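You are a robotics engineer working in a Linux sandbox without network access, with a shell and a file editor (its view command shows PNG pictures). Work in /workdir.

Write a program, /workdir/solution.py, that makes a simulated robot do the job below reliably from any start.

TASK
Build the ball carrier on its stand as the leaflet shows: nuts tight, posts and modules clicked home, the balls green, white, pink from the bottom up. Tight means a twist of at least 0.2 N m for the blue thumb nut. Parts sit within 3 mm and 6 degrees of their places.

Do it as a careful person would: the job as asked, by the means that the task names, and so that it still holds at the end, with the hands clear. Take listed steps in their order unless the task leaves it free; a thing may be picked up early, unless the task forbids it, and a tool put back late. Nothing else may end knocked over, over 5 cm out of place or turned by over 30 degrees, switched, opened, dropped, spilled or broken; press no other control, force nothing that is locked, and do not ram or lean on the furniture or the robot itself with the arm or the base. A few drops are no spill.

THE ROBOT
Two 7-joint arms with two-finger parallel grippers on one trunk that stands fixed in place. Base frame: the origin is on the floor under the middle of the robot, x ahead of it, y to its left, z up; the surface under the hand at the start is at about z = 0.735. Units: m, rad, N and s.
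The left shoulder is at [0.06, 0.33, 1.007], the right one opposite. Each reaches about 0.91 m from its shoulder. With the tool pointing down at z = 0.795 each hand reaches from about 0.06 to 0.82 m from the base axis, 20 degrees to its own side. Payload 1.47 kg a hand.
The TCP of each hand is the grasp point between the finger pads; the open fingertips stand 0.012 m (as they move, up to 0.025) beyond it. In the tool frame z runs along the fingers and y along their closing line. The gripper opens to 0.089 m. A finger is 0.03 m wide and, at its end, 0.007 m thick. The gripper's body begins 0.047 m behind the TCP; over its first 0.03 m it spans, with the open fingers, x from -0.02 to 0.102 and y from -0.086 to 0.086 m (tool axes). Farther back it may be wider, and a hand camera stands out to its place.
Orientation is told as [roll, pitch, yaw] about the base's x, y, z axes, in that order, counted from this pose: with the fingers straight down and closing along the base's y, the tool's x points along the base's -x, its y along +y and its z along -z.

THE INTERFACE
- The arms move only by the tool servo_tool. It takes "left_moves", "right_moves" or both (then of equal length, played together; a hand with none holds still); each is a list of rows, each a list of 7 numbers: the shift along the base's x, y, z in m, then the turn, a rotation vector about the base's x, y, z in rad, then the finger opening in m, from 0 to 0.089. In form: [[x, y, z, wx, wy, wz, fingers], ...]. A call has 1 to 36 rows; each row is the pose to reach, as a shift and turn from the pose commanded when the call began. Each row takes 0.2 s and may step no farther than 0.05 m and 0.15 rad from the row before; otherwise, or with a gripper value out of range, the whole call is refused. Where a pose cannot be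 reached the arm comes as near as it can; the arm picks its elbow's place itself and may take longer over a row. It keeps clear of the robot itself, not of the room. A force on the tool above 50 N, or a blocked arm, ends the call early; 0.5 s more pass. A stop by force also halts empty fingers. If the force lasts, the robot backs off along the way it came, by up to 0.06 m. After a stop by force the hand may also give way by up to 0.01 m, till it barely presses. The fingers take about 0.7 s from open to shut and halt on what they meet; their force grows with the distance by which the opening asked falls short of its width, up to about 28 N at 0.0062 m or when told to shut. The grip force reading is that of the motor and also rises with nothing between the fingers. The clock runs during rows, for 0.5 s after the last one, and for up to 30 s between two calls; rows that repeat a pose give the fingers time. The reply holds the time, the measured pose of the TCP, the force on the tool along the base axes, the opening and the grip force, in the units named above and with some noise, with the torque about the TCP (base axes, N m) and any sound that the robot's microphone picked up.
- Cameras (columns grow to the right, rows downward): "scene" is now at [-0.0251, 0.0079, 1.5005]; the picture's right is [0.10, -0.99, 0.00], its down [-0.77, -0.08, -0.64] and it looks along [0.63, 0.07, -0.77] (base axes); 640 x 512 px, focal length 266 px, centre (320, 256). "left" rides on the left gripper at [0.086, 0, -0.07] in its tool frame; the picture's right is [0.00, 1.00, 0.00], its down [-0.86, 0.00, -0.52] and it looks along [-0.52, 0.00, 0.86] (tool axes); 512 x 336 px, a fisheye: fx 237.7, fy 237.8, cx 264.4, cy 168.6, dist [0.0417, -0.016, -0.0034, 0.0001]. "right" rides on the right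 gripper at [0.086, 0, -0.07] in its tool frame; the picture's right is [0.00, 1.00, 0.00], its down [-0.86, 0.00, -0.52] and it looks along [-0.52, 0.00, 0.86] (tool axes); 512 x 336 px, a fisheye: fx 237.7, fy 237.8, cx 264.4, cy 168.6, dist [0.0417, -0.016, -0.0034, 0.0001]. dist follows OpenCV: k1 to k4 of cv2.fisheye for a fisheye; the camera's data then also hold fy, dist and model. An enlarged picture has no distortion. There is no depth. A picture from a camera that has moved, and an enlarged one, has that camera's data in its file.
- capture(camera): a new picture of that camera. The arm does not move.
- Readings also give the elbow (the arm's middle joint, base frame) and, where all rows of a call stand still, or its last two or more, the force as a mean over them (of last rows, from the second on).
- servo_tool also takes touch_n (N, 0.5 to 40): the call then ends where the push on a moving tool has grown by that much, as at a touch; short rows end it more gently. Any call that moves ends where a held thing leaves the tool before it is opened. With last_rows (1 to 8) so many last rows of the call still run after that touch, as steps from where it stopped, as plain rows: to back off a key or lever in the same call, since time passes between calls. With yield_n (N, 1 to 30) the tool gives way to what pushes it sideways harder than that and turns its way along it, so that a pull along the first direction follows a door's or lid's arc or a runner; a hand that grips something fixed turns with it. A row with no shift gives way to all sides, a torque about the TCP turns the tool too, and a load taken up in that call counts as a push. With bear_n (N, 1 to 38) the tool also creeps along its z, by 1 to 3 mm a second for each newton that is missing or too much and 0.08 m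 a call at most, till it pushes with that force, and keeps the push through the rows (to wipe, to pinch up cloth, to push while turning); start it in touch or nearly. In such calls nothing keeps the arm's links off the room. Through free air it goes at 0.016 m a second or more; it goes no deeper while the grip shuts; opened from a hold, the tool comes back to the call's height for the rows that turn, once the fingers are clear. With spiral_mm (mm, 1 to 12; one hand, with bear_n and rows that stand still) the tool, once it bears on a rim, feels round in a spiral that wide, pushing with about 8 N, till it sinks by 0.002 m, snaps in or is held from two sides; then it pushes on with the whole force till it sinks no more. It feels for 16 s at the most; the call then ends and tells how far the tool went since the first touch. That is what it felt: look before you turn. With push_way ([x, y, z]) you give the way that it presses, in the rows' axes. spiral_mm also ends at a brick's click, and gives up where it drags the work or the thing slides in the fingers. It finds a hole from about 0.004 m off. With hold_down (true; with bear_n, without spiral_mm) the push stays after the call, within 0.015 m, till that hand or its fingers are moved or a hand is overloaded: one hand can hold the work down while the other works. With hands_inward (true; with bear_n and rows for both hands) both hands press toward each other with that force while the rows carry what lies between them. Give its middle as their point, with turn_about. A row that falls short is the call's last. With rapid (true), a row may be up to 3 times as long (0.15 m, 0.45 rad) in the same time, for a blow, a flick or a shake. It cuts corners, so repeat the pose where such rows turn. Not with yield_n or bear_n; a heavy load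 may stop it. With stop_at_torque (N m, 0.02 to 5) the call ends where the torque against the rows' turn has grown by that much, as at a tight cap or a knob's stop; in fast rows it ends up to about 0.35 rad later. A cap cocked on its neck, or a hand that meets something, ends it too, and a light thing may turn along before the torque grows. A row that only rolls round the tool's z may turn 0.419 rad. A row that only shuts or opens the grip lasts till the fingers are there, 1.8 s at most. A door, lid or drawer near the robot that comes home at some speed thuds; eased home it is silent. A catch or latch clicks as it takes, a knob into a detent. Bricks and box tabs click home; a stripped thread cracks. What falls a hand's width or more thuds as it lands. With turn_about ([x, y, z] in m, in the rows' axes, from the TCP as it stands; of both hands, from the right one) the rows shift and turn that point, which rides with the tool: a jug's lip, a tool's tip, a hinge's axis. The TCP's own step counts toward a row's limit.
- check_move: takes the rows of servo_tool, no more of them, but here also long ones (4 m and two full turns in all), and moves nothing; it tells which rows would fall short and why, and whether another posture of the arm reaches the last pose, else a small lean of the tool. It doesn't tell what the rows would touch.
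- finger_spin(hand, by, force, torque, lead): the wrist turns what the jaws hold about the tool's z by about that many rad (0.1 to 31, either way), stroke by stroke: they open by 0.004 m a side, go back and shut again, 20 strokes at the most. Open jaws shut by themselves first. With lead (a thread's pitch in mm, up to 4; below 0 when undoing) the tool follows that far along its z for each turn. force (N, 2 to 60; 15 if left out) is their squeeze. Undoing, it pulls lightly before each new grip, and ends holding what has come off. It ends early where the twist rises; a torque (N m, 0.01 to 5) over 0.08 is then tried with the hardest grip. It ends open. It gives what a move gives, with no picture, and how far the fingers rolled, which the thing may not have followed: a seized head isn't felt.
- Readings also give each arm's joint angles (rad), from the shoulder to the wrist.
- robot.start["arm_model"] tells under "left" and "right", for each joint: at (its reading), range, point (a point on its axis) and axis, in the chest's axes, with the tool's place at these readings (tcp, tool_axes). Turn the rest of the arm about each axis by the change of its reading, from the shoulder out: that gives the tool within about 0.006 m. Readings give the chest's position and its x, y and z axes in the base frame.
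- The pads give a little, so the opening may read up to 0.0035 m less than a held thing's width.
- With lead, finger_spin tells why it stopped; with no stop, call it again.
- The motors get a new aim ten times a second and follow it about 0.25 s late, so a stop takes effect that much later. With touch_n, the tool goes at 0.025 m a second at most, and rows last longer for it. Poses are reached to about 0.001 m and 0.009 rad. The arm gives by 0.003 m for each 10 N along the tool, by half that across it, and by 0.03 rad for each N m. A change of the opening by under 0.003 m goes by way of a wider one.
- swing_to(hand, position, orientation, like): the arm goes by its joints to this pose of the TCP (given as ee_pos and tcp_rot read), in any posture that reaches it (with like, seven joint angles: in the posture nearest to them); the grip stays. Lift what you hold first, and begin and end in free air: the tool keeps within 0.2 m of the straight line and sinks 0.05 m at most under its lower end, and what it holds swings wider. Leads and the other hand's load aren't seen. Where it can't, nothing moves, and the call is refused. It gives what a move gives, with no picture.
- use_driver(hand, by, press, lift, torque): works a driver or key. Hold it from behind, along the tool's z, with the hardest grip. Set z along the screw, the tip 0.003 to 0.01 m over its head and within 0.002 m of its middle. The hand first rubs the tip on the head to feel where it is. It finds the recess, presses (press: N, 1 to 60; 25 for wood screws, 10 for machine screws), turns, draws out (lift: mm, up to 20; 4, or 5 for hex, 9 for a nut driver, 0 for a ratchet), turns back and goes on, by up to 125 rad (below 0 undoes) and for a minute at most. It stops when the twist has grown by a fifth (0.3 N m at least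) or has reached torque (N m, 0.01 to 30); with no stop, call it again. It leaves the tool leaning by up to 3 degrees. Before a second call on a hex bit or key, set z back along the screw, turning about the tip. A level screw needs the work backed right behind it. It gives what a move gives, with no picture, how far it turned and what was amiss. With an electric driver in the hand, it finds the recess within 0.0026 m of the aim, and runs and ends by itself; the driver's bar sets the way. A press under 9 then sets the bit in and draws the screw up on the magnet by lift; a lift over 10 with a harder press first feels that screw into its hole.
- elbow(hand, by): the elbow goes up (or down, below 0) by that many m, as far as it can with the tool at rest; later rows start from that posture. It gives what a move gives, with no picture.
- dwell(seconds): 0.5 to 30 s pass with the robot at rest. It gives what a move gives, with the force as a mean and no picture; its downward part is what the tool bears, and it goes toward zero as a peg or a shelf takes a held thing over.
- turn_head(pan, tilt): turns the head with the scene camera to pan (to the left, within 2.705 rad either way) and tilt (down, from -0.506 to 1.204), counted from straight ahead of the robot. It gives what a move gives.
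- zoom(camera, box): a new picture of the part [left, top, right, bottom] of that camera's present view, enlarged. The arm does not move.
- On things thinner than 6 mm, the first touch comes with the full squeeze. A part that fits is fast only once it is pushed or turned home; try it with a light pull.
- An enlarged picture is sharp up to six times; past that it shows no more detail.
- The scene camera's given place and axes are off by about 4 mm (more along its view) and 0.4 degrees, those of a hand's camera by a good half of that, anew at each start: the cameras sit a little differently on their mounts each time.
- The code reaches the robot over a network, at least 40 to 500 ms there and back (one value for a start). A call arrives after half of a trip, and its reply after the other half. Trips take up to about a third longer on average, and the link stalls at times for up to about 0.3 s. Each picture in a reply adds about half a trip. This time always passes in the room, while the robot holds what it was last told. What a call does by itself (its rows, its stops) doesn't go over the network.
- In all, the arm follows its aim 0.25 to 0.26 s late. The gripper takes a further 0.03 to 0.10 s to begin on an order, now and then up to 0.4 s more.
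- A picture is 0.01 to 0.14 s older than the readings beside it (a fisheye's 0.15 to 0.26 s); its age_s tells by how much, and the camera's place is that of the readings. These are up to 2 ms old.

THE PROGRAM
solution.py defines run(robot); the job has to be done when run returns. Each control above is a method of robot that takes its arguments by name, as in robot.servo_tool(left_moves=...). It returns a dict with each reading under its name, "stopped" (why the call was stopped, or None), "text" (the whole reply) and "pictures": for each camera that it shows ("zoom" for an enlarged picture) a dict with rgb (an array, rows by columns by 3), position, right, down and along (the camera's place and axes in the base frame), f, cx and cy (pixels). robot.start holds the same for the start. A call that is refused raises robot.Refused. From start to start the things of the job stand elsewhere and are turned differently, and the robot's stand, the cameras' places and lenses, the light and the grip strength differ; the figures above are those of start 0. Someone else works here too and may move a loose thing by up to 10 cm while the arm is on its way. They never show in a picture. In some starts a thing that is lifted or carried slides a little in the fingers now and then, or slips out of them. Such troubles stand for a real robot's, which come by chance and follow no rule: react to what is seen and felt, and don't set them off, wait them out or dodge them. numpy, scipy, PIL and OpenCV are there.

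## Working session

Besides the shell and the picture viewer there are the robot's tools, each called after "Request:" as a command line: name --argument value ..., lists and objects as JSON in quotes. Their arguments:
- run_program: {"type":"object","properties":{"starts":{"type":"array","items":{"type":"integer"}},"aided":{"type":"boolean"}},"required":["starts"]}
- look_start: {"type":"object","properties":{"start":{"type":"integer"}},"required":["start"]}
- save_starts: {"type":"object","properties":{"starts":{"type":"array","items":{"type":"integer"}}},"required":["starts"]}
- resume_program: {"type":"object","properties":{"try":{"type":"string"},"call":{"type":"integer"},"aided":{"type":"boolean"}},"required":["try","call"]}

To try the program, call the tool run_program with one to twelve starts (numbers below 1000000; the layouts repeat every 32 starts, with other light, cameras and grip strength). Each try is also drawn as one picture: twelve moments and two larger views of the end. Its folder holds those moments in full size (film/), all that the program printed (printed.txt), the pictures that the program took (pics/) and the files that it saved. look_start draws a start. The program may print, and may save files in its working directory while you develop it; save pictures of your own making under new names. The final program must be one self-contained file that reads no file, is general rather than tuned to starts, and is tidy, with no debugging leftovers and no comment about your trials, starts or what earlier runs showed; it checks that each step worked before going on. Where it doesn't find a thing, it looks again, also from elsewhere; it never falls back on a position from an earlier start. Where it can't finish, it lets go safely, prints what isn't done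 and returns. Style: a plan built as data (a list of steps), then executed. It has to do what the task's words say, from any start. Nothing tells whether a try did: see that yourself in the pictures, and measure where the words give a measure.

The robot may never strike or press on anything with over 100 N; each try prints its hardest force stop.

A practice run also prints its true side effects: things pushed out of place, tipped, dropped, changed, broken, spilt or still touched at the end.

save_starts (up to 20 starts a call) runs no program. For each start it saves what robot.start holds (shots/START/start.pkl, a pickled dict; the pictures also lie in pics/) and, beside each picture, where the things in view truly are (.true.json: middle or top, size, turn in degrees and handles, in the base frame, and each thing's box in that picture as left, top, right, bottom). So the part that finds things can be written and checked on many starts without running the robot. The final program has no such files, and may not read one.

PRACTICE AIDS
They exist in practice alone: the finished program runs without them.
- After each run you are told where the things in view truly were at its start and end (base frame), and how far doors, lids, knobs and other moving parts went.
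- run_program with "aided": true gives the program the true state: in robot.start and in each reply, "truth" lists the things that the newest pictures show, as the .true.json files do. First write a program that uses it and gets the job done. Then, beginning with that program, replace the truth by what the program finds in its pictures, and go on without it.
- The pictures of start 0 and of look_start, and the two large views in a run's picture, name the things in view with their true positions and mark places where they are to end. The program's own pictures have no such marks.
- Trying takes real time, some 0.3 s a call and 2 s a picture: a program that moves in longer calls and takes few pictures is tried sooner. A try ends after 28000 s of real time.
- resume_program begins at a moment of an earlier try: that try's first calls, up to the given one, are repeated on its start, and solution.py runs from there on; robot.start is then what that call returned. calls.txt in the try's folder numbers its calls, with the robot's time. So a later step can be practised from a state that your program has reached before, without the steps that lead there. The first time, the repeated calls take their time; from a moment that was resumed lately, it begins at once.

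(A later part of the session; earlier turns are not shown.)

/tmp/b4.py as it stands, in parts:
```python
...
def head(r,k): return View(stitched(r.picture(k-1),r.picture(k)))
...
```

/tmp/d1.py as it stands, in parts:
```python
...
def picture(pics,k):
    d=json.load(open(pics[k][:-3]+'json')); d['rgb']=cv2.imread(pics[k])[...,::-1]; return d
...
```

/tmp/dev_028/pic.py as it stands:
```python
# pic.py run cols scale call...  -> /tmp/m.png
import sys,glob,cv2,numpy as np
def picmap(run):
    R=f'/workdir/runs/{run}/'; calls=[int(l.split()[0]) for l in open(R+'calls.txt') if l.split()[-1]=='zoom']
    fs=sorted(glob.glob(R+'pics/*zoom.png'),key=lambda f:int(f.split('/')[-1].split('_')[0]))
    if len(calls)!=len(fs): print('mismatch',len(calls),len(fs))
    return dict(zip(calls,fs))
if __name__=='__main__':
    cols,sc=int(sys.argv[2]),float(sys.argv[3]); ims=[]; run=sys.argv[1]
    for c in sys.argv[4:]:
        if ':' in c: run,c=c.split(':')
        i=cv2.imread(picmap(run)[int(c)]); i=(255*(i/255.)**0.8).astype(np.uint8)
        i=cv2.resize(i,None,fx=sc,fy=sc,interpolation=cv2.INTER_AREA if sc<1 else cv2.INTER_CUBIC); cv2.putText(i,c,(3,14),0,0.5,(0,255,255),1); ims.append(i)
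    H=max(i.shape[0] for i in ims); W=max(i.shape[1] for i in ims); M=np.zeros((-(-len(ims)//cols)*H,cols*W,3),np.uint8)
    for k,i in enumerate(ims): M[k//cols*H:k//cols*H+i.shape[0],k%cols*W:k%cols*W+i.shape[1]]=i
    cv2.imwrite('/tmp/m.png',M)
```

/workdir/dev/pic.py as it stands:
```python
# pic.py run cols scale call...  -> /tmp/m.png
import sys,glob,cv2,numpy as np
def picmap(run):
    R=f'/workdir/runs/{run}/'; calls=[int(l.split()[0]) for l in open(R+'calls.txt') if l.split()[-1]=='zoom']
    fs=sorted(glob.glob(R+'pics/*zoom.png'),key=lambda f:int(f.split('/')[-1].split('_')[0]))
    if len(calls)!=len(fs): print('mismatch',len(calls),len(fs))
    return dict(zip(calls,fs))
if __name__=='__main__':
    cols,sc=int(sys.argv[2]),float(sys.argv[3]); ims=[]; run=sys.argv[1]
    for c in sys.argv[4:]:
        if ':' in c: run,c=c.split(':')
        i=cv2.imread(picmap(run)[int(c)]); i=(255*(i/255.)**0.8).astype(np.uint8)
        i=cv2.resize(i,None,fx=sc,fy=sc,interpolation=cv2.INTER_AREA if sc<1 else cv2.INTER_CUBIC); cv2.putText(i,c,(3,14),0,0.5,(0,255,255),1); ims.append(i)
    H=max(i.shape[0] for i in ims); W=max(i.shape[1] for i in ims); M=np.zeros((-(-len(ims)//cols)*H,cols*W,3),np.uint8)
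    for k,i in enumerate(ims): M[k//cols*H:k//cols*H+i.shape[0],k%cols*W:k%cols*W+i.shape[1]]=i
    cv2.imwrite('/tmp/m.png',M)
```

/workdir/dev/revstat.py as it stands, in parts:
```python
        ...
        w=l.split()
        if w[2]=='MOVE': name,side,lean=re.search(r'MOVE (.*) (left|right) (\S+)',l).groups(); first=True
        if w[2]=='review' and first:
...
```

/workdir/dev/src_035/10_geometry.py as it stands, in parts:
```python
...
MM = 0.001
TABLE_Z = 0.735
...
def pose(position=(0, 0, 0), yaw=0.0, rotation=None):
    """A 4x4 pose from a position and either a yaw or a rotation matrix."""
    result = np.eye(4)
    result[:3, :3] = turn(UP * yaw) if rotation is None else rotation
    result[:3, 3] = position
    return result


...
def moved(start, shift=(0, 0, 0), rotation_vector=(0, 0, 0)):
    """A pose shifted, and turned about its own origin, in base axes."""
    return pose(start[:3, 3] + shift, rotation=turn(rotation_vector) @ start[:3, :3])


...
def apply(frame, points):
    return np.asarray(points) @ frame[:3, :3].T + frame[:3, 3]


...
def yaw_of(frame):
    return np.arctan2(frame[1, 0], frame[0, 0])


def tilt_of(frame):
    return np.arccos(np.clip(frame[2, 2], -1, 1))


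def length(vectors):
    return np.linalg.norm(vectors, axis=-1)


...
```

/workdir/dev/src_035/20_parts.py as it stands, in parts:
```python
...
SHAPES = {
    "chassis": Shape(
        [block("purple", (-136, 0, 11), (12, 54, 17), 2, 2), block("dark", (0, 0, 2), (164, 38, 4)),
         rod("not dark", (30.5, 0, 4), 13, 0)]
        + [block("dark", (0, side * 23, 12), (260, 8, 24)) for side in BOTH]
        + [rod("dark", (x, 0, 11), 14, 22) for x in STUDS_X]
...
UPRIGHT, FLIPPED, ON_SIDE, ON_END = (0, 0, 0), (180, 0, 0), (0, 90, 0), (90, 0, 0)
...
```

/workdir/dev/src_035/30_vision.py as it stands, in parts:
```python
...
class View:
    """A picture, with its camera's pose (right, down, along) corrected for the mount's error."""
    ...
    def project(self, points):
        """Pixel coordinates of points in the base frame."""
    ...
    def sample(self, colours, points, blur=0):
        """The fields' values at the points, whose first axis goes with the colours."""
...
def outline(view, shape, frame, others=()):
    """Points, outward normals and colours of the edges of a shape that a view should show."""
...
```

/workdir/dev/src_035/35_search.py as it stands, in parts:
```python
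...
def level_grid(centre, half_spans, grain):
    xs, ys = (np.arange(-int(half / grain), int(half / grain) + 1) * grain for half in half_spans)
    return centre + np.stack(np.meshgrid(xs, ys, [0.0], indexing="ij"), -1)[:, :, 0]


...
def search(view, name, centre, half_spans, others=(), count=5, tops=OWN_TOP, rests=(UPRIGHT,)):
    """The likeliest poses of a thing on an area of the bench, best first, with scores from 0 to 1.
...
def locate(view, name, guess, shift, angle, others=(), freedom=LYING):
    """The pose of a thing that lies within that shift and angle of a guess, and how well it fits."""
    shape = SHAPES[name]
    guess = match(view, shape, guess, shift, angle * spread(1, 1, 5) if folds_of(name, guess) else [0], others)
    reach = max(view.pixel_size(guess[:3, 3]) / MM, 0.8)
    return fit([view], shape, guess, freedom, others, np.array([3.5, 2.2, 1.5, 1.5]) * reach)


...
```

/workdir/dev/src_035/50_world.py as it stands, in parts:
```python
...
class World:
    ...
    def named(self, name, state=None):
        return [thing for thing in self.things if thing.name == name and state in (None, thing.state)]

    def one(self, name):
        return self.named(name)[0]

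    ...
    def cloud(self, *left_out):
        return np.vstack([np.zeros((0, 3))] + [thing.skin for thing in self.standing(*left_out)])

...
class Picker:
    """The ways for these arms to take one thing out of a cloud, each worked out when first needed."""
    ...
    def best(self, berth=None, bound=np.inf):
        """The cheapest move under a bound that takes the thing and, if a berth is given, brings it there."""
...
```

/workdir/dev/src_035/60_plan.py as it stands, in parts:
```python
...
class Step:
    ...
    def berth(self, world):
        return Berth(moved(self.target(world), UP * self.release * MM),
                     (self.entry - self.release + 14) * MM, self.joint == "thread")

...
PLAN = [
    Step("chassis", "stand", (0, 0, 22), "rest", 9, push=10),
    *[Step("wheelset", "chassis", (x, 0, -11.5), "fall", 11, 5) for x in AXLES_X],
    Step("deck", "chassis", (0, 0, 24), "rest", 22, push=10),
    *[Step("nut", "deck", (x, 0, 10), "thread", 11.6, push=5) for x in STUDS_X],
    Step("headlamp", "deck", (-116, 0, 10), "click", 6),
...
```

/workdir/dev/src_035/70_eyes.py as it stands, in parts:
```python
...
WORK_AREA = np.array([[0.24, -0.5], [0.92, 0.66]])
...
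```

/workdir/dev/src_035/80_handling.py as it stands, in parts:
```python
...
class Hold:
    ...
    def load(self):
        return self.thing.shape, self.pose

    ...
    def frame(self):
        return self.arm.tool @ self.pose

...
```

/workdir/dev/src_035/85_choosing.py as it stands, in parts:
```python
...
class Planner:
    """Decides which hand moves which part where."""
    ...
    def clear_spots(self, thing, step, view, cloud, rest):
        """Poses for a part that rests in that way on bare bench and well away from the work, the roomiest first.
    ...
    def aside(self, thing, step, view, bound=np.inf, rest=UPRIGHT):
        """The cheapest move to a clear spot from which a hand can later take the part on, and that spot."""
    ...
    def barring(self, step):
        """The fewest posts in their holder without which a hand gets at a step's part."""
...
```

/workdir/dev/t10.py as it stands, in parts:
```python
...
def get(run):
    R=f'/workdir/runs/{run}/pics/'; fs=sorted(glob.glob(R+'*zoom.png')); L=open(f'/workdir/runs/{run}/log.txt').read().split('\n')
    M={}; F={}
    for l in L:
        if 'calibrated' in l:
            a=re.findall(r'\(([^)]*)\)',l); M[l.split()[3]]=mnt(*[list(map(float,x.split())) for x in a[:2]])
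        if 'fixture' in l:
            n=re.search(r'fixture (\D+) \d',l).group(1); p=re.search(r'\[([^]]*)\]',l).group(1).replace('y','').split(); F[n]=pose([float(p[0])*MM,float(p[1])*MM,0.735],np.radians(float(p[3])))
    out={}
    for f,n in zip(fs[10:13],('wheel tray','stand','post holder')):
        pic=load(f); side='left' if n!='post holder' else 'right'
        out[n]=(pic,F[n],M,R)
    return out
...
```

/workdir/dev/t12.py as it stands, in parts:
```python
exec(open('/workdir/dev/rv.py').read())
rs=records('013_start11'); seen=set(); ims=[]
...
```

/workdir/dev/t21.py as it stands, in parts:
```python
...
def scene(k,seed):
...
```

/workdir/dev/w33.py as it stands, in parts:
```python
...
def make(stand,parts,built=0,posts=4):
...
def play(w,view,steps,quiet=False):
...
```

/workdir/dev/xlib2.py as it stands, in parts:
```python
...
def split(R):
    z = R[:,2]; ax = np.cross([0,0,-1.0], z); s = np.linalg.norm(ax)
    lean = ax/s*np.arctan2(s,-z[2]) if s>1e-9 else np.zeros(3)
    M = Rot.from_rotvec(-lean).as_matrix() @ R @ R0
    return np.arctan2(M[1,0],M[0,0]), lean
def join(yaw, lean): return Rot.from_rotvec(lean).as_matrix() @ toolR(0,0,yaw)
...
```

```bash
cd /workdir && awk '{printf "%s:%d:%s ", $1,$2,substr($4,1,2)} END{print ""}' <(sed -n '331,420p' runs/035_start158/calls.txt); python dev/pic.py 035_start158 4 0.7 292 302 305 307 309 311 313 315 325 328 330 332
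```

```text
331:1078:se 332:1079:zo 333:1097:se 334:1097:zo 335:1102:se 336:1102:zo 337:1108:se 338:1108:zo 339:1139:se 340:1141:se 341:1147:se 342:1149:se 343:1151:se 344:1154:sw 345:1154:zo 346:1154:zo 347:1158:sw 348:1160:se 349:1160:zo 350:1161:se 351:1162:zo 352:1166:se 353:1166:zo 354:1198:se 355:1203:se 356:1208:se 357:1210:se 358:1212:se 359:1214:se 360:1217:se 361:1220:sw 362:1220:zo 363:1221:zo 364:1224:sw 365:1226:se 366:1227:zo 367:1231:se 368:1231:zo 369:1237:se 370:1238:se 371:1238:zo 372:1273:se 373:1274:zo 374:1275:se 375:1278:se 376:1279:se 377:1285:se 378:1288:se 379:1288:zo 380:1288:zo 381:1289:se 382:1291:se 383:1294:se 384:1295:se 385:1297:se 386:1300:se 387:1304:sw 388:1304:zo 389:1304:zo 390:1309:sw 391:1312:se 392:1312:zo 393:1317:se 394:1318:se 395:1319:zo 396:1321:se 397:1325:sw 398:1328:sw 399:1331:se 400:1331:zo 401:1358:se 402:1358:zo 403:1360:se 404:1362:se 405:1363:se 406:1369:se 407:1369:zo 408:1369:zo 409:1371:se 410:1372:se 411:1376:se 412:1377:se 413:1379:se 414:1381:se 415:1383:sw 416:1384:zo 417:1384:zo 418:1388:sw 419:1391:se 420:1391:zo 
```

View /tmp/m.png

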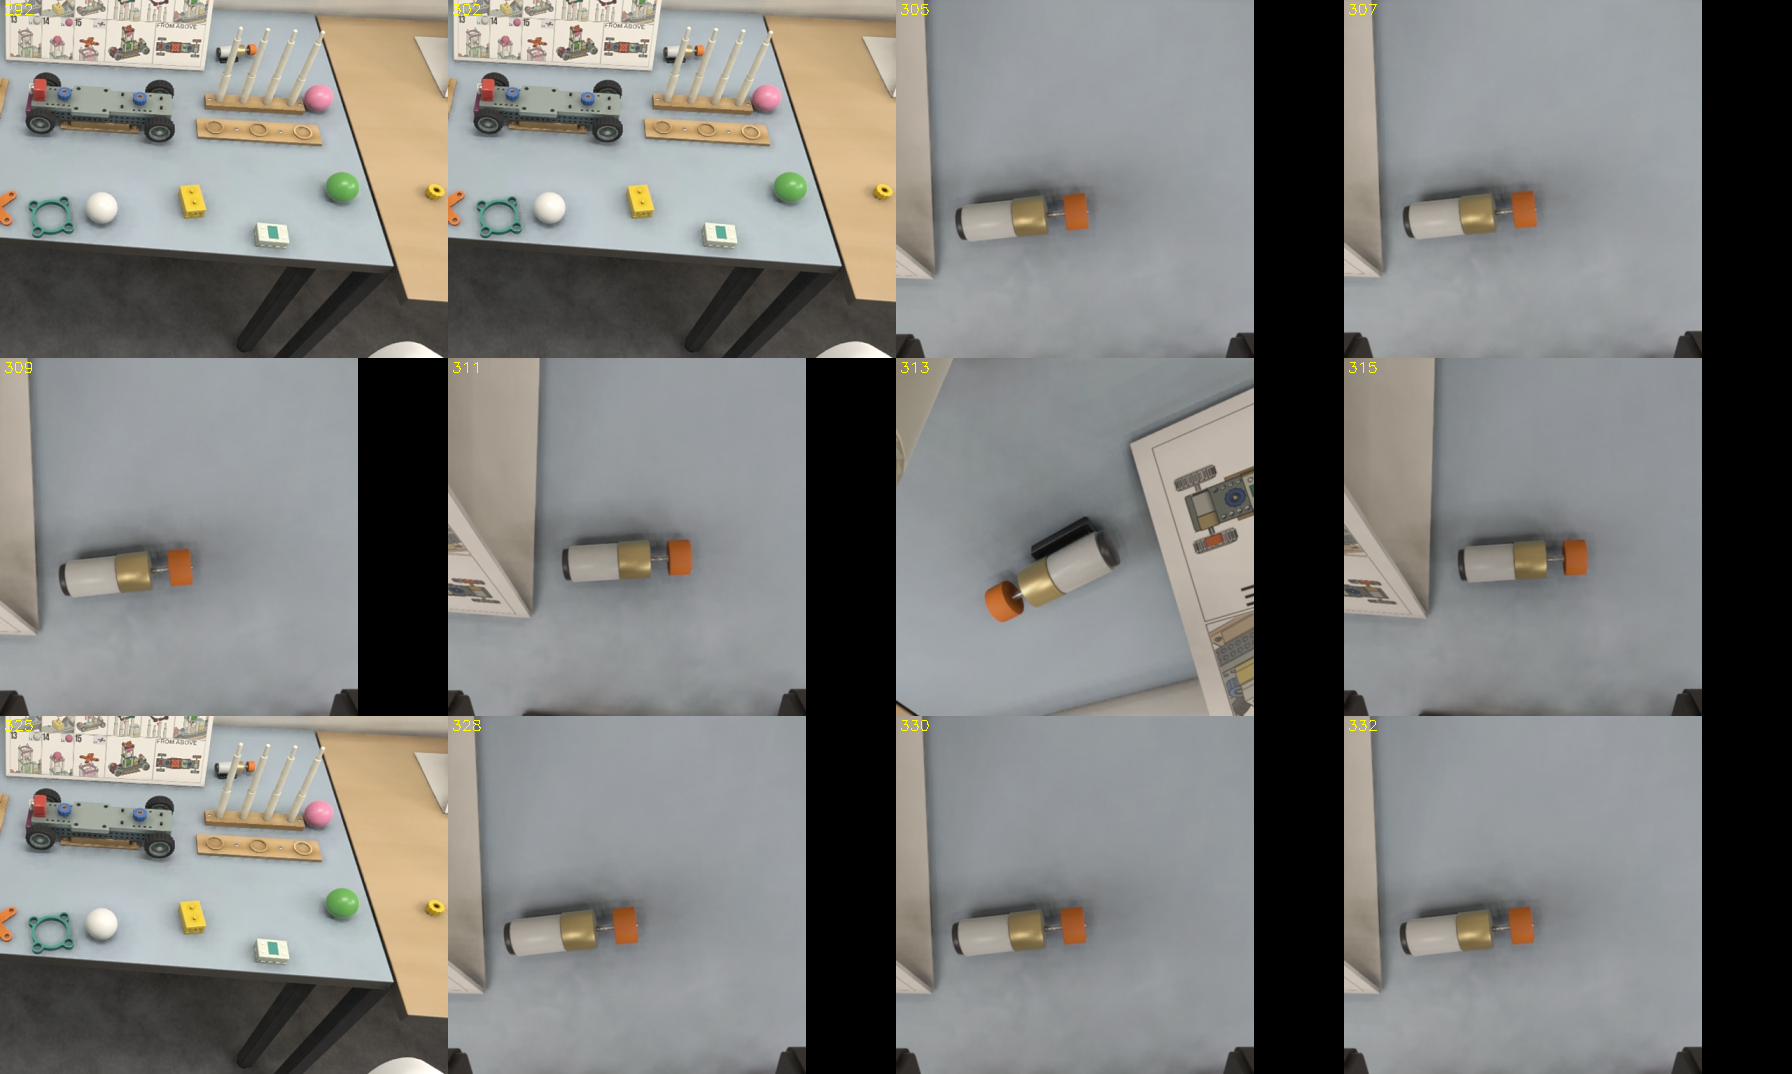

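```bash
cd /workdir && cat > dev/t28.py <<'E'
exec(open('/workdir/dev/w33.py').read())
def fmt(f): return '%s tilt %.1f ax %s'%((f[:3,3]/MM).round(1),np.degrees(tilt_of(f)),f[:3,2].round(3))
def w158(m=(.874,-.268,-169)):
    w,v=make((672.5,10),[('teal frame',.441,.082,-166),('purple frame',.526,.375,-4),('green ball',.529,-.408,0),('white ball',.453,0,0),('pink ball',.742,-.411,0),('cross',.456,.182,90),('motor',*m),('battery',.487,-.154,100),('receiver',.431,-.279,0)],7)
    w.named('leaflet')[0].frame=pose([.826,.008,.735]); return w,v
if __name__=='__main__':
  for m in ((.874,-.268,-169),(.871,-.258,-176)):
    w,v=w158(m); th=w.one('motor'); posts=w.named('post'); lf=w.named('leaflet')[0]
    for nm,out in (('all',[]),('no posts',posts),('no leaflet',[lf]),('none',posts+[lf])):
        p=Picker(arms,th,w.cloud(th,*out)); b=p.best(); d=p.best(PLAN[7].berth(w))
        print(m,nm,b and (round(b.cost,1),[float(x) for x in b.pick.kind]),d and (round(d.cost,1),[float(x) for x in d.pick.kind]),flush=True)
    play(w,v,PLAN[7:8])
E
python dev/t28.py; python dev/pic.py 035_start158 4 0.7 373 379 380 389 402 407 408 417
```

```text
(0.874, -0.268, -169) all None None
(0.874, -0.268, -169) no posts (np.float64(2.3), [1.0, 90.0, -28.0, 0.0, 0.0, 4.5]) (np.float64(4.0), [1.0, 270.0, 28.0, 0.0, 0.0, 4.5])
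(0.874, -0.268, -169) no leaflet None None
(0.874, -0.268, -169) none (np.float64(2.3), [1.0, 90.0, -28.0, 0.0, 0.0, 4.5]) (np.float64(4.0), [1.0, 270.0, 28.0, 0.0, 0.0, 4.5])
motor | drag motor [-10. -47.   0.] 4.4
motor | post right 21.5 [ 730. -359.  750.] -> (array([532.,  83., 743.]), array([-0., -1.,  0.])) [0.0, 0.0, 0.0, 50.0, -10.2, 4.8]   22s
motor | motor right 4.6 [ 862. -302.  735.] -> (array([ 512., -273.,  735.]), array([0., 0., 1.])) [1.0, 90.0, -28.0, 10.0, 0.0, 4.5]   6s
motor | motor right 0.0 [ 512. -273.  735.] -> None [0.0, 270.0, 0.0, 0.0, 0.0, 10.0]   0s
(0.871, -0.258, -176) all None None
(0.871, -0.258, -176) no posts (np.float64(2.3), [1.0, 90.0, -28.0, 0.0, 0.0, 4.5]) (np.float64(3.9), [1.0, 270.0, 28.0, 0.0, 0.0, 4.5])
(0.871, -0.258, -176) no leaflet (np.float64(5.6), [2.0, 270.0, 28.0, 20.0, 0.0, 4.5]) (np.float64(8.8), [2.0, 270.0, 28.0, 20.0, 0.0, 4.5])
(0.871, -0.258, -176) none (np.float64(2.3), [1.0, 90.0, -28.0, 0.0, 0.0, 4.5]) (np.float64(3.9), [1.0, 270.0, 28.0, 0.0, 0.0, 4.5])
motor | drag motor [  7. -96.   0.] 6.0
motor | motor right 7.2 [ 877. -341.  735.] -> (array([479., -80., 735.]), array([0., 0., 1.])) [4.0, 270.0, 28.0, -10.0, -0.0, 4.5]   8s
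motor | motor right 0.0 [479. -80. 735.] -> None [0.0, 270.0, 0.0, 0.0, 0.0, 10.0]   1s
```

View /tmp/m.png

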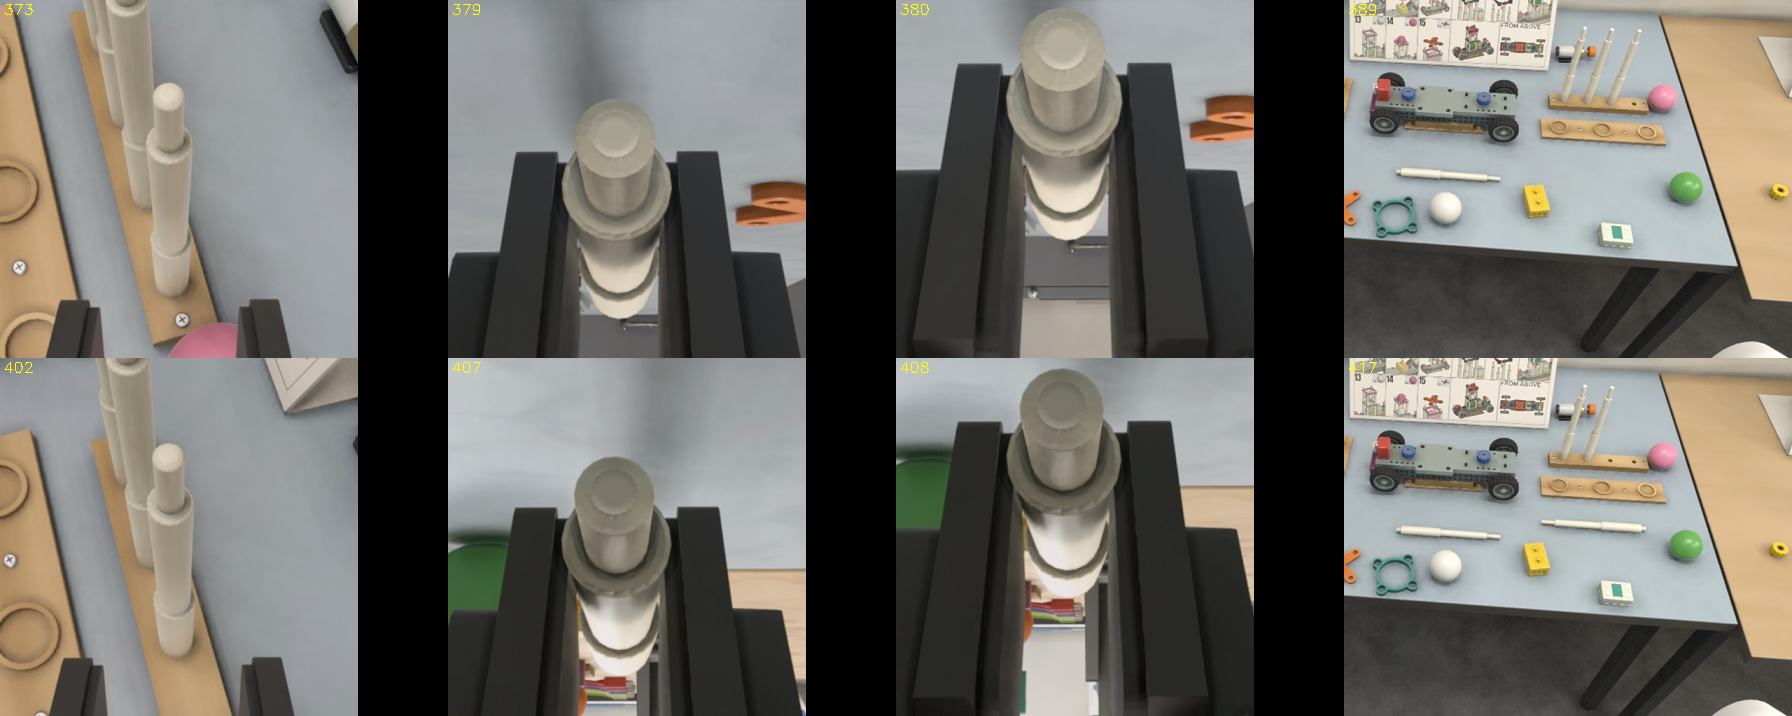

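```bash
cd /workdir && cat > dev/t29.py <<'E'
exec(open('/workdir/dev/t28.py').read().split("if __name__=='__main__':\n  for m")[0])
R='035_start158'; hv=head(R)
cv2.imwrite('/tmp/m.png',hv.picture['rgb'][...,::-1].astype(np.uint8))
w,v=w158((.871,-.258,-176))
found=search(hv,'post',(0.55,-0.1),(0.15,0.4),(),rests=(ON_SIDE,)); print([(fmt(f),round(s,2)) for f,s in found])
posts=sorted(w.named('post'),key=lambda p:p.frame[1,3])
for p,(f,s) in zip(posts,found):
    if s>0.6: p.frame=moved(f,[-0.01,0.006,0]); p.examined=True
th=w.one('motor'); P=Planner(w,arms); st=PLAN[7]
if __name__=='__main__':
  b=P.barring(st); print('barring',[fmt(p.frame) for p in b])
  pk=Picker(arms,th,w.cloud(th)); e=pk.best(); print(e and e.cost, (d:=pk.best(st.berth(w))) and d.cost)
  for p in posts:
    if not p.examined:
        e=Picker(arms,th,w.cloud(th,p)).best(); print('without',fmt(p.frame),e and e.cost)
        print(' spots',[(f[:2,3]/MM).round().tolist() for f in P.clear_spots(p,st,hv,w.cloud(p),ON_SIDE)])
        m,s=P.aside(p,st,hv,rest=ON_SIDE); print(' aside',m and m.cost)
E
python dev/t29.py
```

```text
Traceback (most recent call last):
  File "/workdir/dev/t29.py", line 2, in <module>
    R='035_start158'; hv=head(R)
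                         ~~~~^^^
  File "<string>", line 8, in head
  File "<string>", line 6, in picture
KeyError: 671
```

View /tmp/m.png

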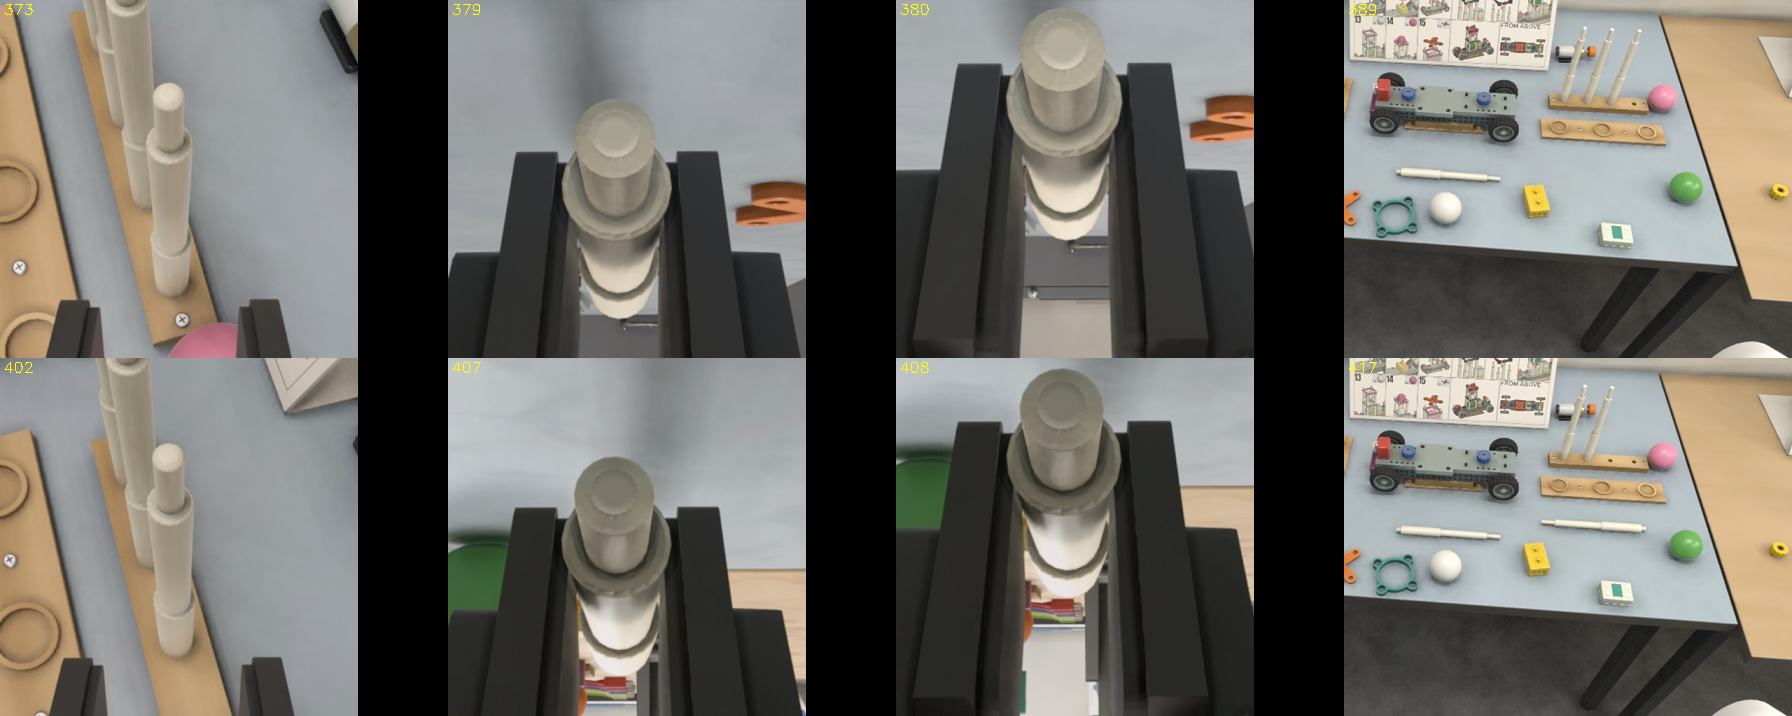

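```bash
cd /workdir && sed -i 's/hv=head(R)$/hv=head(R,417)/' dev/t29.py && time python dev/t29.py;  awk '{printf "%s:%d:%s ", $1,$2,substr($4,1,2)} END{print ""}' <(sed -n '418,470p' runs/035_start158/calls.txt)
```

```text
[('[543.1  74.7 742.8] tilt 90.0 ax [-0.01 -1.    0.  ]', 0.85), ('[ 580.3 -351.   742.8] tilt 90.0 ax [0.01 1.   0.  ]', 0.82), ('[ 685.4 -179.1  742.8] tilt 90.0 ax [ 0.03 -1.   -0.  ]', 0.33), ('[ 427.2 -267.1  742.8] tilt 90.0 ax [-0.03 -1.    0.  ]', 0.18), ('[329.4   5.1 742.8] tilt 90.0 ax [ 1.    0.05 -0.  ]', 0.15)]
barring []
3.9908849138753526 None
without [ 730.5 -267.   750. ] tilt 0.0 ax [0. 0. 1.] 2.688913700448639
 spots [[572.0, -83.0], [572.0, 83.0], [572.0, -143.0], [572.0, 23.0], [572.0, -23.0], [572.0, 143.0], [532.0, 137.0], [532.0, 303.0], [572.0, 37.0], [572.0, 203.0], [572.0, 97.0], [572.0, 263.0], [532.0, -343.0], [532.0, -177.0], [450.0, 260.0], [615.0, 260.0], [612.0, -343.0], [612.0, -177.0], [630.0, 420.0], [795.0, 420.0], [432.0, -223.0], [432.0, -57.0], [612.0, -403.0], [612.0, -237.0], [612.0, 197.0], [612.0, 363.0], [612.0, 257.0], [612.0, 423.0], [472.0, -423.0], [472.0, -257.0], [452.0, 257.0], [452.0, 423.0], [570.0, 440.0], [735.0, 440.0], [510.0, 440.0], [675.0, 440.0], [452.0, 317.0], [452.0, 483.0], [450.0, 440.0], [615.0, 440.0], [452.0, 377.0], [452.0, 543.0], [672.0, 397.0], [672.0, 563.0], [650.0, 480.0], [815.0, 480.0], [732.0, 397.0], [732.0, 563.0]]
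 aside 21.475624999999994
without [ 730.5 -221.   750. ] tilt 0.0 ax [0. 0. 1.] 3.1468275218201023
 spots [[572.0, -83.0], [572.0, 83.0], [572.0, -143.0], [572.0, 23.0], [572.0, -23.0], [572.0, 143.0], [532.0, 137.0], [532.0, 303.0], [572.0, 37.0], [572.0, 203.0], [572.0, 97.0], [572.0, 263.0], [532.0, -343.0], [532.0, -177.0], [450.0, 260.0], [615.0, 260.0], [630.0, 420.0], [795.0, 420.0], [612.0, -343.0], [612.0, -177.0], [432.0, -223.0], [432.0, -57.0], [612.0, 197.0], [612.0, 363.0], [612.0, -403.0], [612.0, -237.0], [612.0, 257.0], [612.0, 423.0], [452.0, 257.0], [452.0, 423.0], [472.0, -423.0], [472.0, -257.0], [570.0, 440.0], [735.0, 440.0], [510.0, 440.0], [675.0, 440.0], [452.0, 317.0], [452.0, 483.0], [450.0, 440.0], [615.0, 440.0], [452.0, 377.0], [452.0, 543.0], [672.0, 397.0], [672.0, 563.0], [650.0, 480.0], [815.0, 480.0], [732.0, 397.0], [732.0, 563.0]]
 aside 21.475624999999994
418:1388:sw 419:1391:se 420:1391:zo 421:1396:se 422:1396:zo 423:1402:se 424:1405:se 425:1405:zo 426:1418:se 427:1420:se 428:1422:se 429:1424:sw 430:1424:zo 431:1424:zo 432:1430:sw 433:1433:se 434:1433:zo 435:1438:se 436:1438:zo 437:1443:se 438:1443:zo 439:1466:se 440:1467:zo 441:1471:se 442:1471:zo 443:1477:se 444:1477:zo 445:1483:se 446:1483:zo 447:1487:se 448:1487:zo 449:1491:se 450:1496:sw 451:1499:sw 452:1501:se 453:1501:zo 454:1507:se 455:1507:zo 456:1512:se 457:1513:se 458:1515:se 459:1516:sw 460:1516:zo 461:1516:zo 462:1522:sw 463:1525:se 464:1525:zo 465:1530:se 466:1530:zo 467:1535:se 468:1540:se 469:1540:zo 470:1562:se 
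real	0m32.506s
user	0m33.398s
sys	0m0.214s
```

```bash
cd /workdir && cat > dev/t24.py <<'E'
exec(open('/workdir/dev/w33.py').read())
def full(R):
    f=sorted(glob.glob(f'/workdir/runs/{R}/pics/*scene.png'))[-1]; d=json.load(open(f[:-3]+'json')); d['rgb']=cv2.imread(f)[...,::-1]; return View(d)
ims=[]
for R in sorted(x.split('/')[-1] for x in glob.glob('/workdir/runs/03[45]_*')):
    pics=picmap(R); hv=head(R,sorted(pics)[1]); st=search(hv,'stand',WORK_AREA.mean(0),np.ptp(WORK_AREA,axis=0)/2)[0][0]; out=[]; fv=full(R); fv.bench=hv.bench if 0 else fv.bench
    im=np.ascontiguousarray(fv.picture['rgb'][...,::-1])
    for aside in (0.0,0.8,-0.89):
        g=pose(st[:3,3]+[0.14,aside,0]); f=locate(fv,'leaflet',g,0.15,0.15)[0]; f,s=locate(fv,'leaflet',f,0.04,0.05)
        f2,s2=locate(hv,'leaflet',f,0.03,0.04)
        out.append('%s y%.0f s%.2f > %s s%.2f'%(((f-st)[:2,3]/MM).round(),np.degrees(yaw_of(f)),s,((f2-st)[:2,3]/MM).round(),s2))
        for x,y in fv.project(outline(fv,SHAPES['leaflet'],f)[0]): cv2.circle(im,(int(x),int(y)),0,(0,0,255),-1)
    ims.append(im[120:300])
    g=level_grid(np.array([0.9,0.1,TABLE_Z]),(0.35,0.55),0.004); b=hv.sample(np.full(len(g),'bench'),g,1)>0.5
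    far=np.where(b,g[...,0],0).max(0)
    print(R[9:],(st[:2,3]/MM).round(),'  '.join(out),'wall',((np.percentile(far,[40,50,60,70,80,90])-st[0,3])/MM).round())
ims+=[ims[0]*0]*(-len(ims)%3)
cv2.imwrite('/tmp/m.png',np.vstack([np.hstack(ims[k:k+3]) for k in range(0,len(ims),3)]))
E
ls runs/035_start158/pics | grep -v zoom; python dev/t24.py
```

```text
000_left.json
000_left.png
000_right.json
000_right.png
000_scene.json
000_scene.png
006_scene.json
006_scene.png
52 [623.  17.] [163.  -9.] y0 s0.43 > [163.  -8.] s0.69  [148. 817.] y0 s0.36 > [150. 842.] s0.74  [ 109. -889.] y-0 s0.47 > [ 109. -889.] s0.00 wall [359. 365. 369. 369. 369. 371.]
158 [683.   4.] [162.   3.] y-0 s0.38 > [153.  -2.] s0.75  [156. 812.] y1 s0.47 > [150. 839.] s0.83  [ 106. -860.] y1 s0.35 > [ 122. -892.] s0.00 wall [356. 373. 373. 565. 565. 565.]
160 [630. 119.] [146.  47.] y-4 s0.48 > [139.  50.] s0.76  [165. 749.] y-1 s0.29 > [160. 789.] s0.65  [ 100. -895.] y-1 s0.38 > [ 106. -898.] s0.41 wall [176. 370. 370. 374. 382. 382.]
161 [625. 210.] [165.  83.] y0 s0.41 > [164.  83.] s0.82  [152. 791.] y-0 s0.36 > [151. 803.] s0.62  [ 105. -882.] y-0 s0.39 > [ 108. -886.] s0.56 wall [163. 163. 363. 363. 367. 367.]
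162 [567. 110.] [134. -14.] y2 s0.48 > [131. -16.] s0.84  [152. 806.] y0 s0.37 > [150. 802.] s0.64  [ 104. -886.] y-0 s0.39 > [ 110. -890.] s0.41 wall [137. 325. 365. 365. 365. 369.]
163 [522.  63.] [147. -89.] y-3 s0.39 > [150. -91.] s0.64  [137. 800.] y1 s0.45 > [141. 799.] s0.62  [ 121. -896.] y0 s0.45 > [ 121. -896.] s0.00 wall [359. 362. 366. 366. 366. 374.]
164 [624. 160.] [163.   9.] y0 s0.42 > [162.   9.] s0.56  [145. 807.] y1 s0.37 > [145. 799.] s0.65  [ 116. -895.] y-0 s0.49 > [ 119. -896.] s0.49 wall [160. 252. 368. 368. 372. 372.]
165 [516.   8.] [145.  23.] y-1 s0.48 > [145.  23.] s0.78  [144. 733.] y0 s0.31 > [145. 764.] s0.57  [ 115. -893.] y0 s0.44 > [ 115. -893.] s0.00 wall [356. 364. 364. 368. 368. 368.]
166 [673.  66.] [153.   7.] y1 s0.42 > [149.   4.] s0.73  [146. 817.] y1 s0.39 > [143. 844.] s0.76  [ 115. -896.] y-1 s0.39 > [ 115. -895.] s0.48 wall [186. 371. 375. 375. 379. 575.]
167 [521.  53.] [150.  24.] y-2 s0.50 > [149.  23.] s0.81  [147. 801.] y0 s0.51 > [146. 800.] s0.61  [ 115. -893.] y0 s0.48 > [ 115. -893.] s0.00 wall [258. 363. 367. 367. 367. 371.]
168 [525. 225.] [164. -22.] y-1 s0.42 > [160. -22.] s0.68  [157. 770.] y0 s0.31 > [154. 802.] s0.31  [ 106. -897.] y-1 s0.41 > [ 110. -901.] s0.47 wall [159. 163. 359. 371. 371. 375.]
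169 [571. 116.] [150.   1.] y2 s0.46 > [150.   2.] s0.70  [150. 821.] y-0 s0.36 > [151. 845.] s0.63  [ 107. -887.] y-0 s0.46 > [ 108. -890.] s0.40 wall [157. 341. 365. 365. 369. 369.]
170 [626. 161.] [150. -25.] y3 s0.40 > [143. -23.] s0.81  [152. 808.] y1 s0.36 > [147. 841.] s0.64  [ 107. -834.] y0 s0.27 > [ 115. -863.] s0.38 wall [152. 342. 370. 370. 370. 370.]
```

View /tmp/m.png

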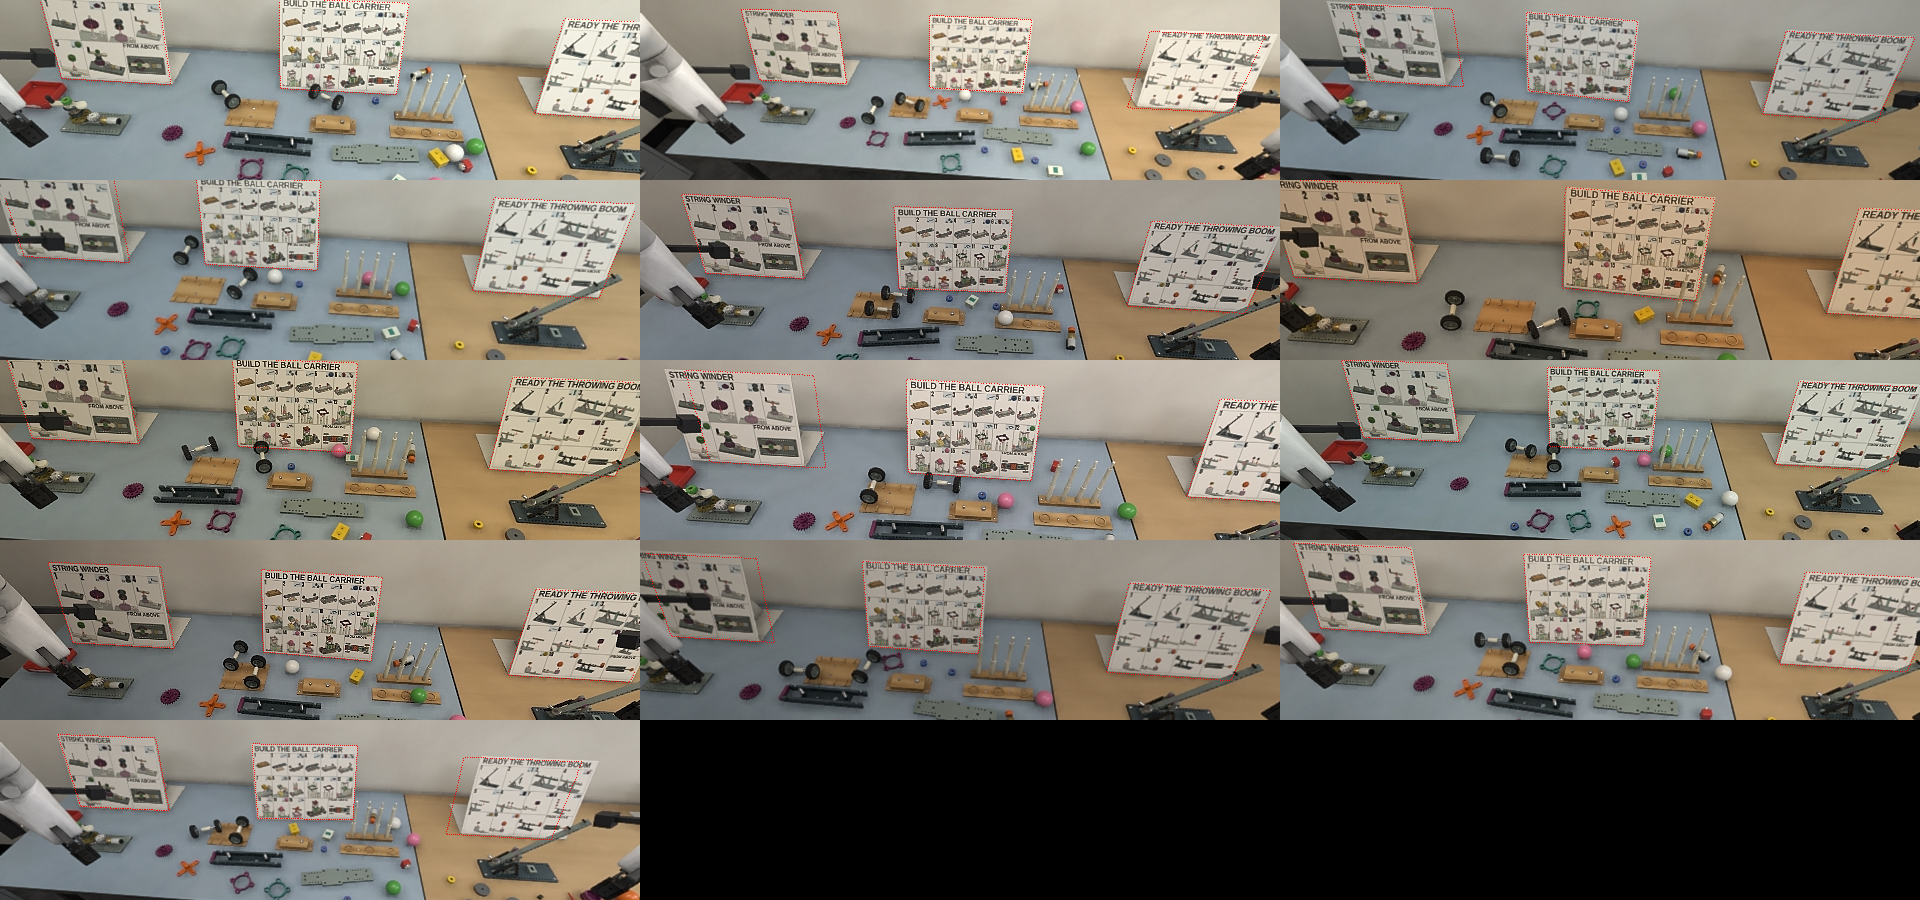

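```bash
cd /workdir && cat dev/rv.py | head -20; cat > dev/revstat2.py <<'E'
import sys,re,glob,numpy as np,collections
exec(open('/workdir/dev/rv.py').read())
P=[]
for R in sorted(glob.glob('/workdir/runs/0[23]*_start*/log.txt')):
    if R<'/workdir/runs/022': continue
    L=open(R).read().split('\n')
    for i,l in enumerate(L):
        w=l.split()
        if len(w)<3: continue
        if w[2]=='MOVE': name,side,lean=re.search(r'MOVE (.*) (left|right) (\S+)',l).groups(); n=0; kind=l[l.rfind(' ('):].replace('np.float64','')[:40] if name=='post' else ''
        if w[2]=='review':
            n+=1; F=[fr(s) for s in re.findall(r'\[([^]]*)\]',l)]; a,b=map(float,re.search(r'kept (\S+).*slid (\S+)',l).groups()); sh=SHAPES[name]
            d=length(apply(F[1],sh.hull)-apply(F[2],sh.hull)).max(); far=d>0.01
            if name=='post': P.append((abs(float(lean))>25,a))
            if max(a,b)>0.25 and a<=(0.88 if far else 0.6)*b and d>0.003:
                nxt=next((x for x in L[i+1:] if re.search('seated|TROUBLE|review|MOVE',x)),'').split()[2:3]
                print(R[14:-8],name,lean,n,a,b,round(d/MM),nxt)
P=np.array(P); print(np.percentile(P[P[:,0]==0,1],[1,5,25,50]),np.percentile(P[P[:,0]==1,1],[1,5,25,50]),P[:,0].sum())
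E
python dev/revstat2.py | tail -60
```

```text
exec(open('/workdir/dev/common.py').read())
import json,re
def sheet(ims,cols,path='/tmp/m.png'):
    H=max(i.shape[0] for i in ims); W=max(i.shape[1] for i in ims); M=np.zeros((-(-len(ims)//cols)*H,cols*W,3),np.uint8)
    for k,i in enumerate(ims): M[k//cols*H:k//cols*H+i.shape[0],k%cols*W:k%cols*W+i.shape[1]]=i
    cv2.imwrite(path,M)Traceback (most recent call last):
  File "/workdir/dev/revstat2.py", line 12, in <module>
    n+=1; F=[fr(s) for s in re.findall(r'\[([^]]*)\]',l)]; a,b=map(float,re.search(r'kept (\S+).*slid (\S+)',l).groups()); sh=SHAPES[name]
             ^^
NameError: name 'fr' is not defined. Did you mean: 'f'?
```

```bash
cd /workdir && grep -n -A6 "^def fr" dev/*.py | head -20; grep -n -A10 "def show\|def fmt\|def _f" dev/devlog.py | head -30
```

```text
2:def _fmt(v):
3-    if isinstance(v,np.ndarray) and v.shape==(4,4):
4-        rv=np.degrees(turn_between(pose(yaw=yaw_of(v)),v))
5-        return '[%.1f %.1f %.1f y%.1f%s]'%(*(v[:3,3]-[0,0,TABLE_Z])*1e3,np.degrees(yaw_of(v)),' t%.1f,%.1f'%tuple(rv[:2]) if length(rv)>0.05 else '')
6-    if isinstance(v,np.ndarray): return '('+' '.join('%.2f'%x for x in v.ravel())+')'
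7-    if isinstance(v,float): return '%.2f'%v
8-    return str(v)
9-_L={'n':0,'t':0,'f':None,'t0':time.time()}
10-def log(*a):
11-    if _L['f'] is None: _L['f']=open('log.txt','w')
12-    _L['f'].write('%d t%.0f '%(_L['n'],_L['t'])+' '.join(map(_fmt,a))+'\n'); _L['f'].flush()
```

```bash
cd /workdir && python - <<'E'
s=open('dev/revstat2.py').read()
s=s.replace("P=[]\n","""P=[]
def fr(s):
    v=[float(x) for x in re.findall(r'-?\\d+\\.\\d+',s)]+[0,0]
    return moved(pose(np.array(v[:3])*MM+[0,0,TABLE_Z],np.radians(v[3])),rotation_vector=np.radians([v[4],v[5],0]))
""")
open('dev/revstat2.py','w').write(s)
E
python dev/revstat2.py | tail -60
```

```text
023_start36 headlamp 0 1 0.34 0.98 10 ['review']
023_start42 wheelset 0 1 0.13 0.39 12 ['TROUBLE']
023_start42 deck 0 1 0.39 0.91 6 ['review']
023_start47 receiver 0 1 0.52 0.91 6 ['seated']
023_start48 chassis 0 1 0.31 0.53 3 ['seated']
025_start4 motor 0 2 0.25 0.57 115 []
026_start35 battery -9 1 0.42 1.0 7 ['MOVE']
027_start38 chassis -1 1 0.23 0.73 9 ['seated']
027_start38 wheelset 0 1 0.18 0.72 6 ['MOVE']
027_start38 deck 0 1 0.45 0.91 10 ['MOVE']
027_start38 headlamp 0 1 0.15 0.69 5 ['MOVE']
029_start67 post 0 1 0.67 0.85 41 ['MOVE']
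029_start67 post 0 1 0.61 0.78 192 ['MOVE']
029_start72 headlamp 0 1 0.37 0.62 5 ['review']
029_start77 post -2 1 0.33 0.67 77 ['TROUBLE']
029_start81 nut 50 1 0.24 0.69 33 ['MOVE']
029_start81 nut 50 1 0.42 0.62 32 ['MOVE']
029_start82 motor 0 1 0.39 0.65 4 ['review']
029_start82 receiver 0 1 0.25 0.41 30 ['review']
029_start82 receiver 0 2 0.26 0.41 12 ['review']
029_start82 receiver 0 3 0.22 0.47 14 ['review']
029_start82 post 3 1 0.35 0.7 73 ['MOVE']
031_start100 wheelset 0 1 0.17 0.69 3 ['seated']
031_start100 post -20 5 0.6 0.69 11 ['review']
031_start100 post -20 7 0.49 0.68 18 ['review']
031_start100 post -20 8 0.5 0.7 18 ['review']
031_start100 post -20 9 0.58 0.69 20 ['review']
031_start100 post -20 10 0.56 0.69 18 ['review']
031_start100 post -20 11 0.61 0.75 22 ['review']
031_start100 post -20 13 0.59 0.85 18 ['MOVE']
031_start111 battery 0 1 0.31 0.84 11 ['review']
031_start111 battery 0 3 0.41 1.0 7 ['review']
031_start96 post 0 1 0.37 0.65 252 ['MOVE']
031_start98 deck 0 1 0.29 0.8 6 ['seated']
031_start98 nut 0 2 0.4 0.71 7 ['review']
031_start98 receiver 0 1 0.31 0.63 20 ['review']
[0.33 0.36 0.68 0.77] [0.36 0.43 0.67 0.74] 25.0
```

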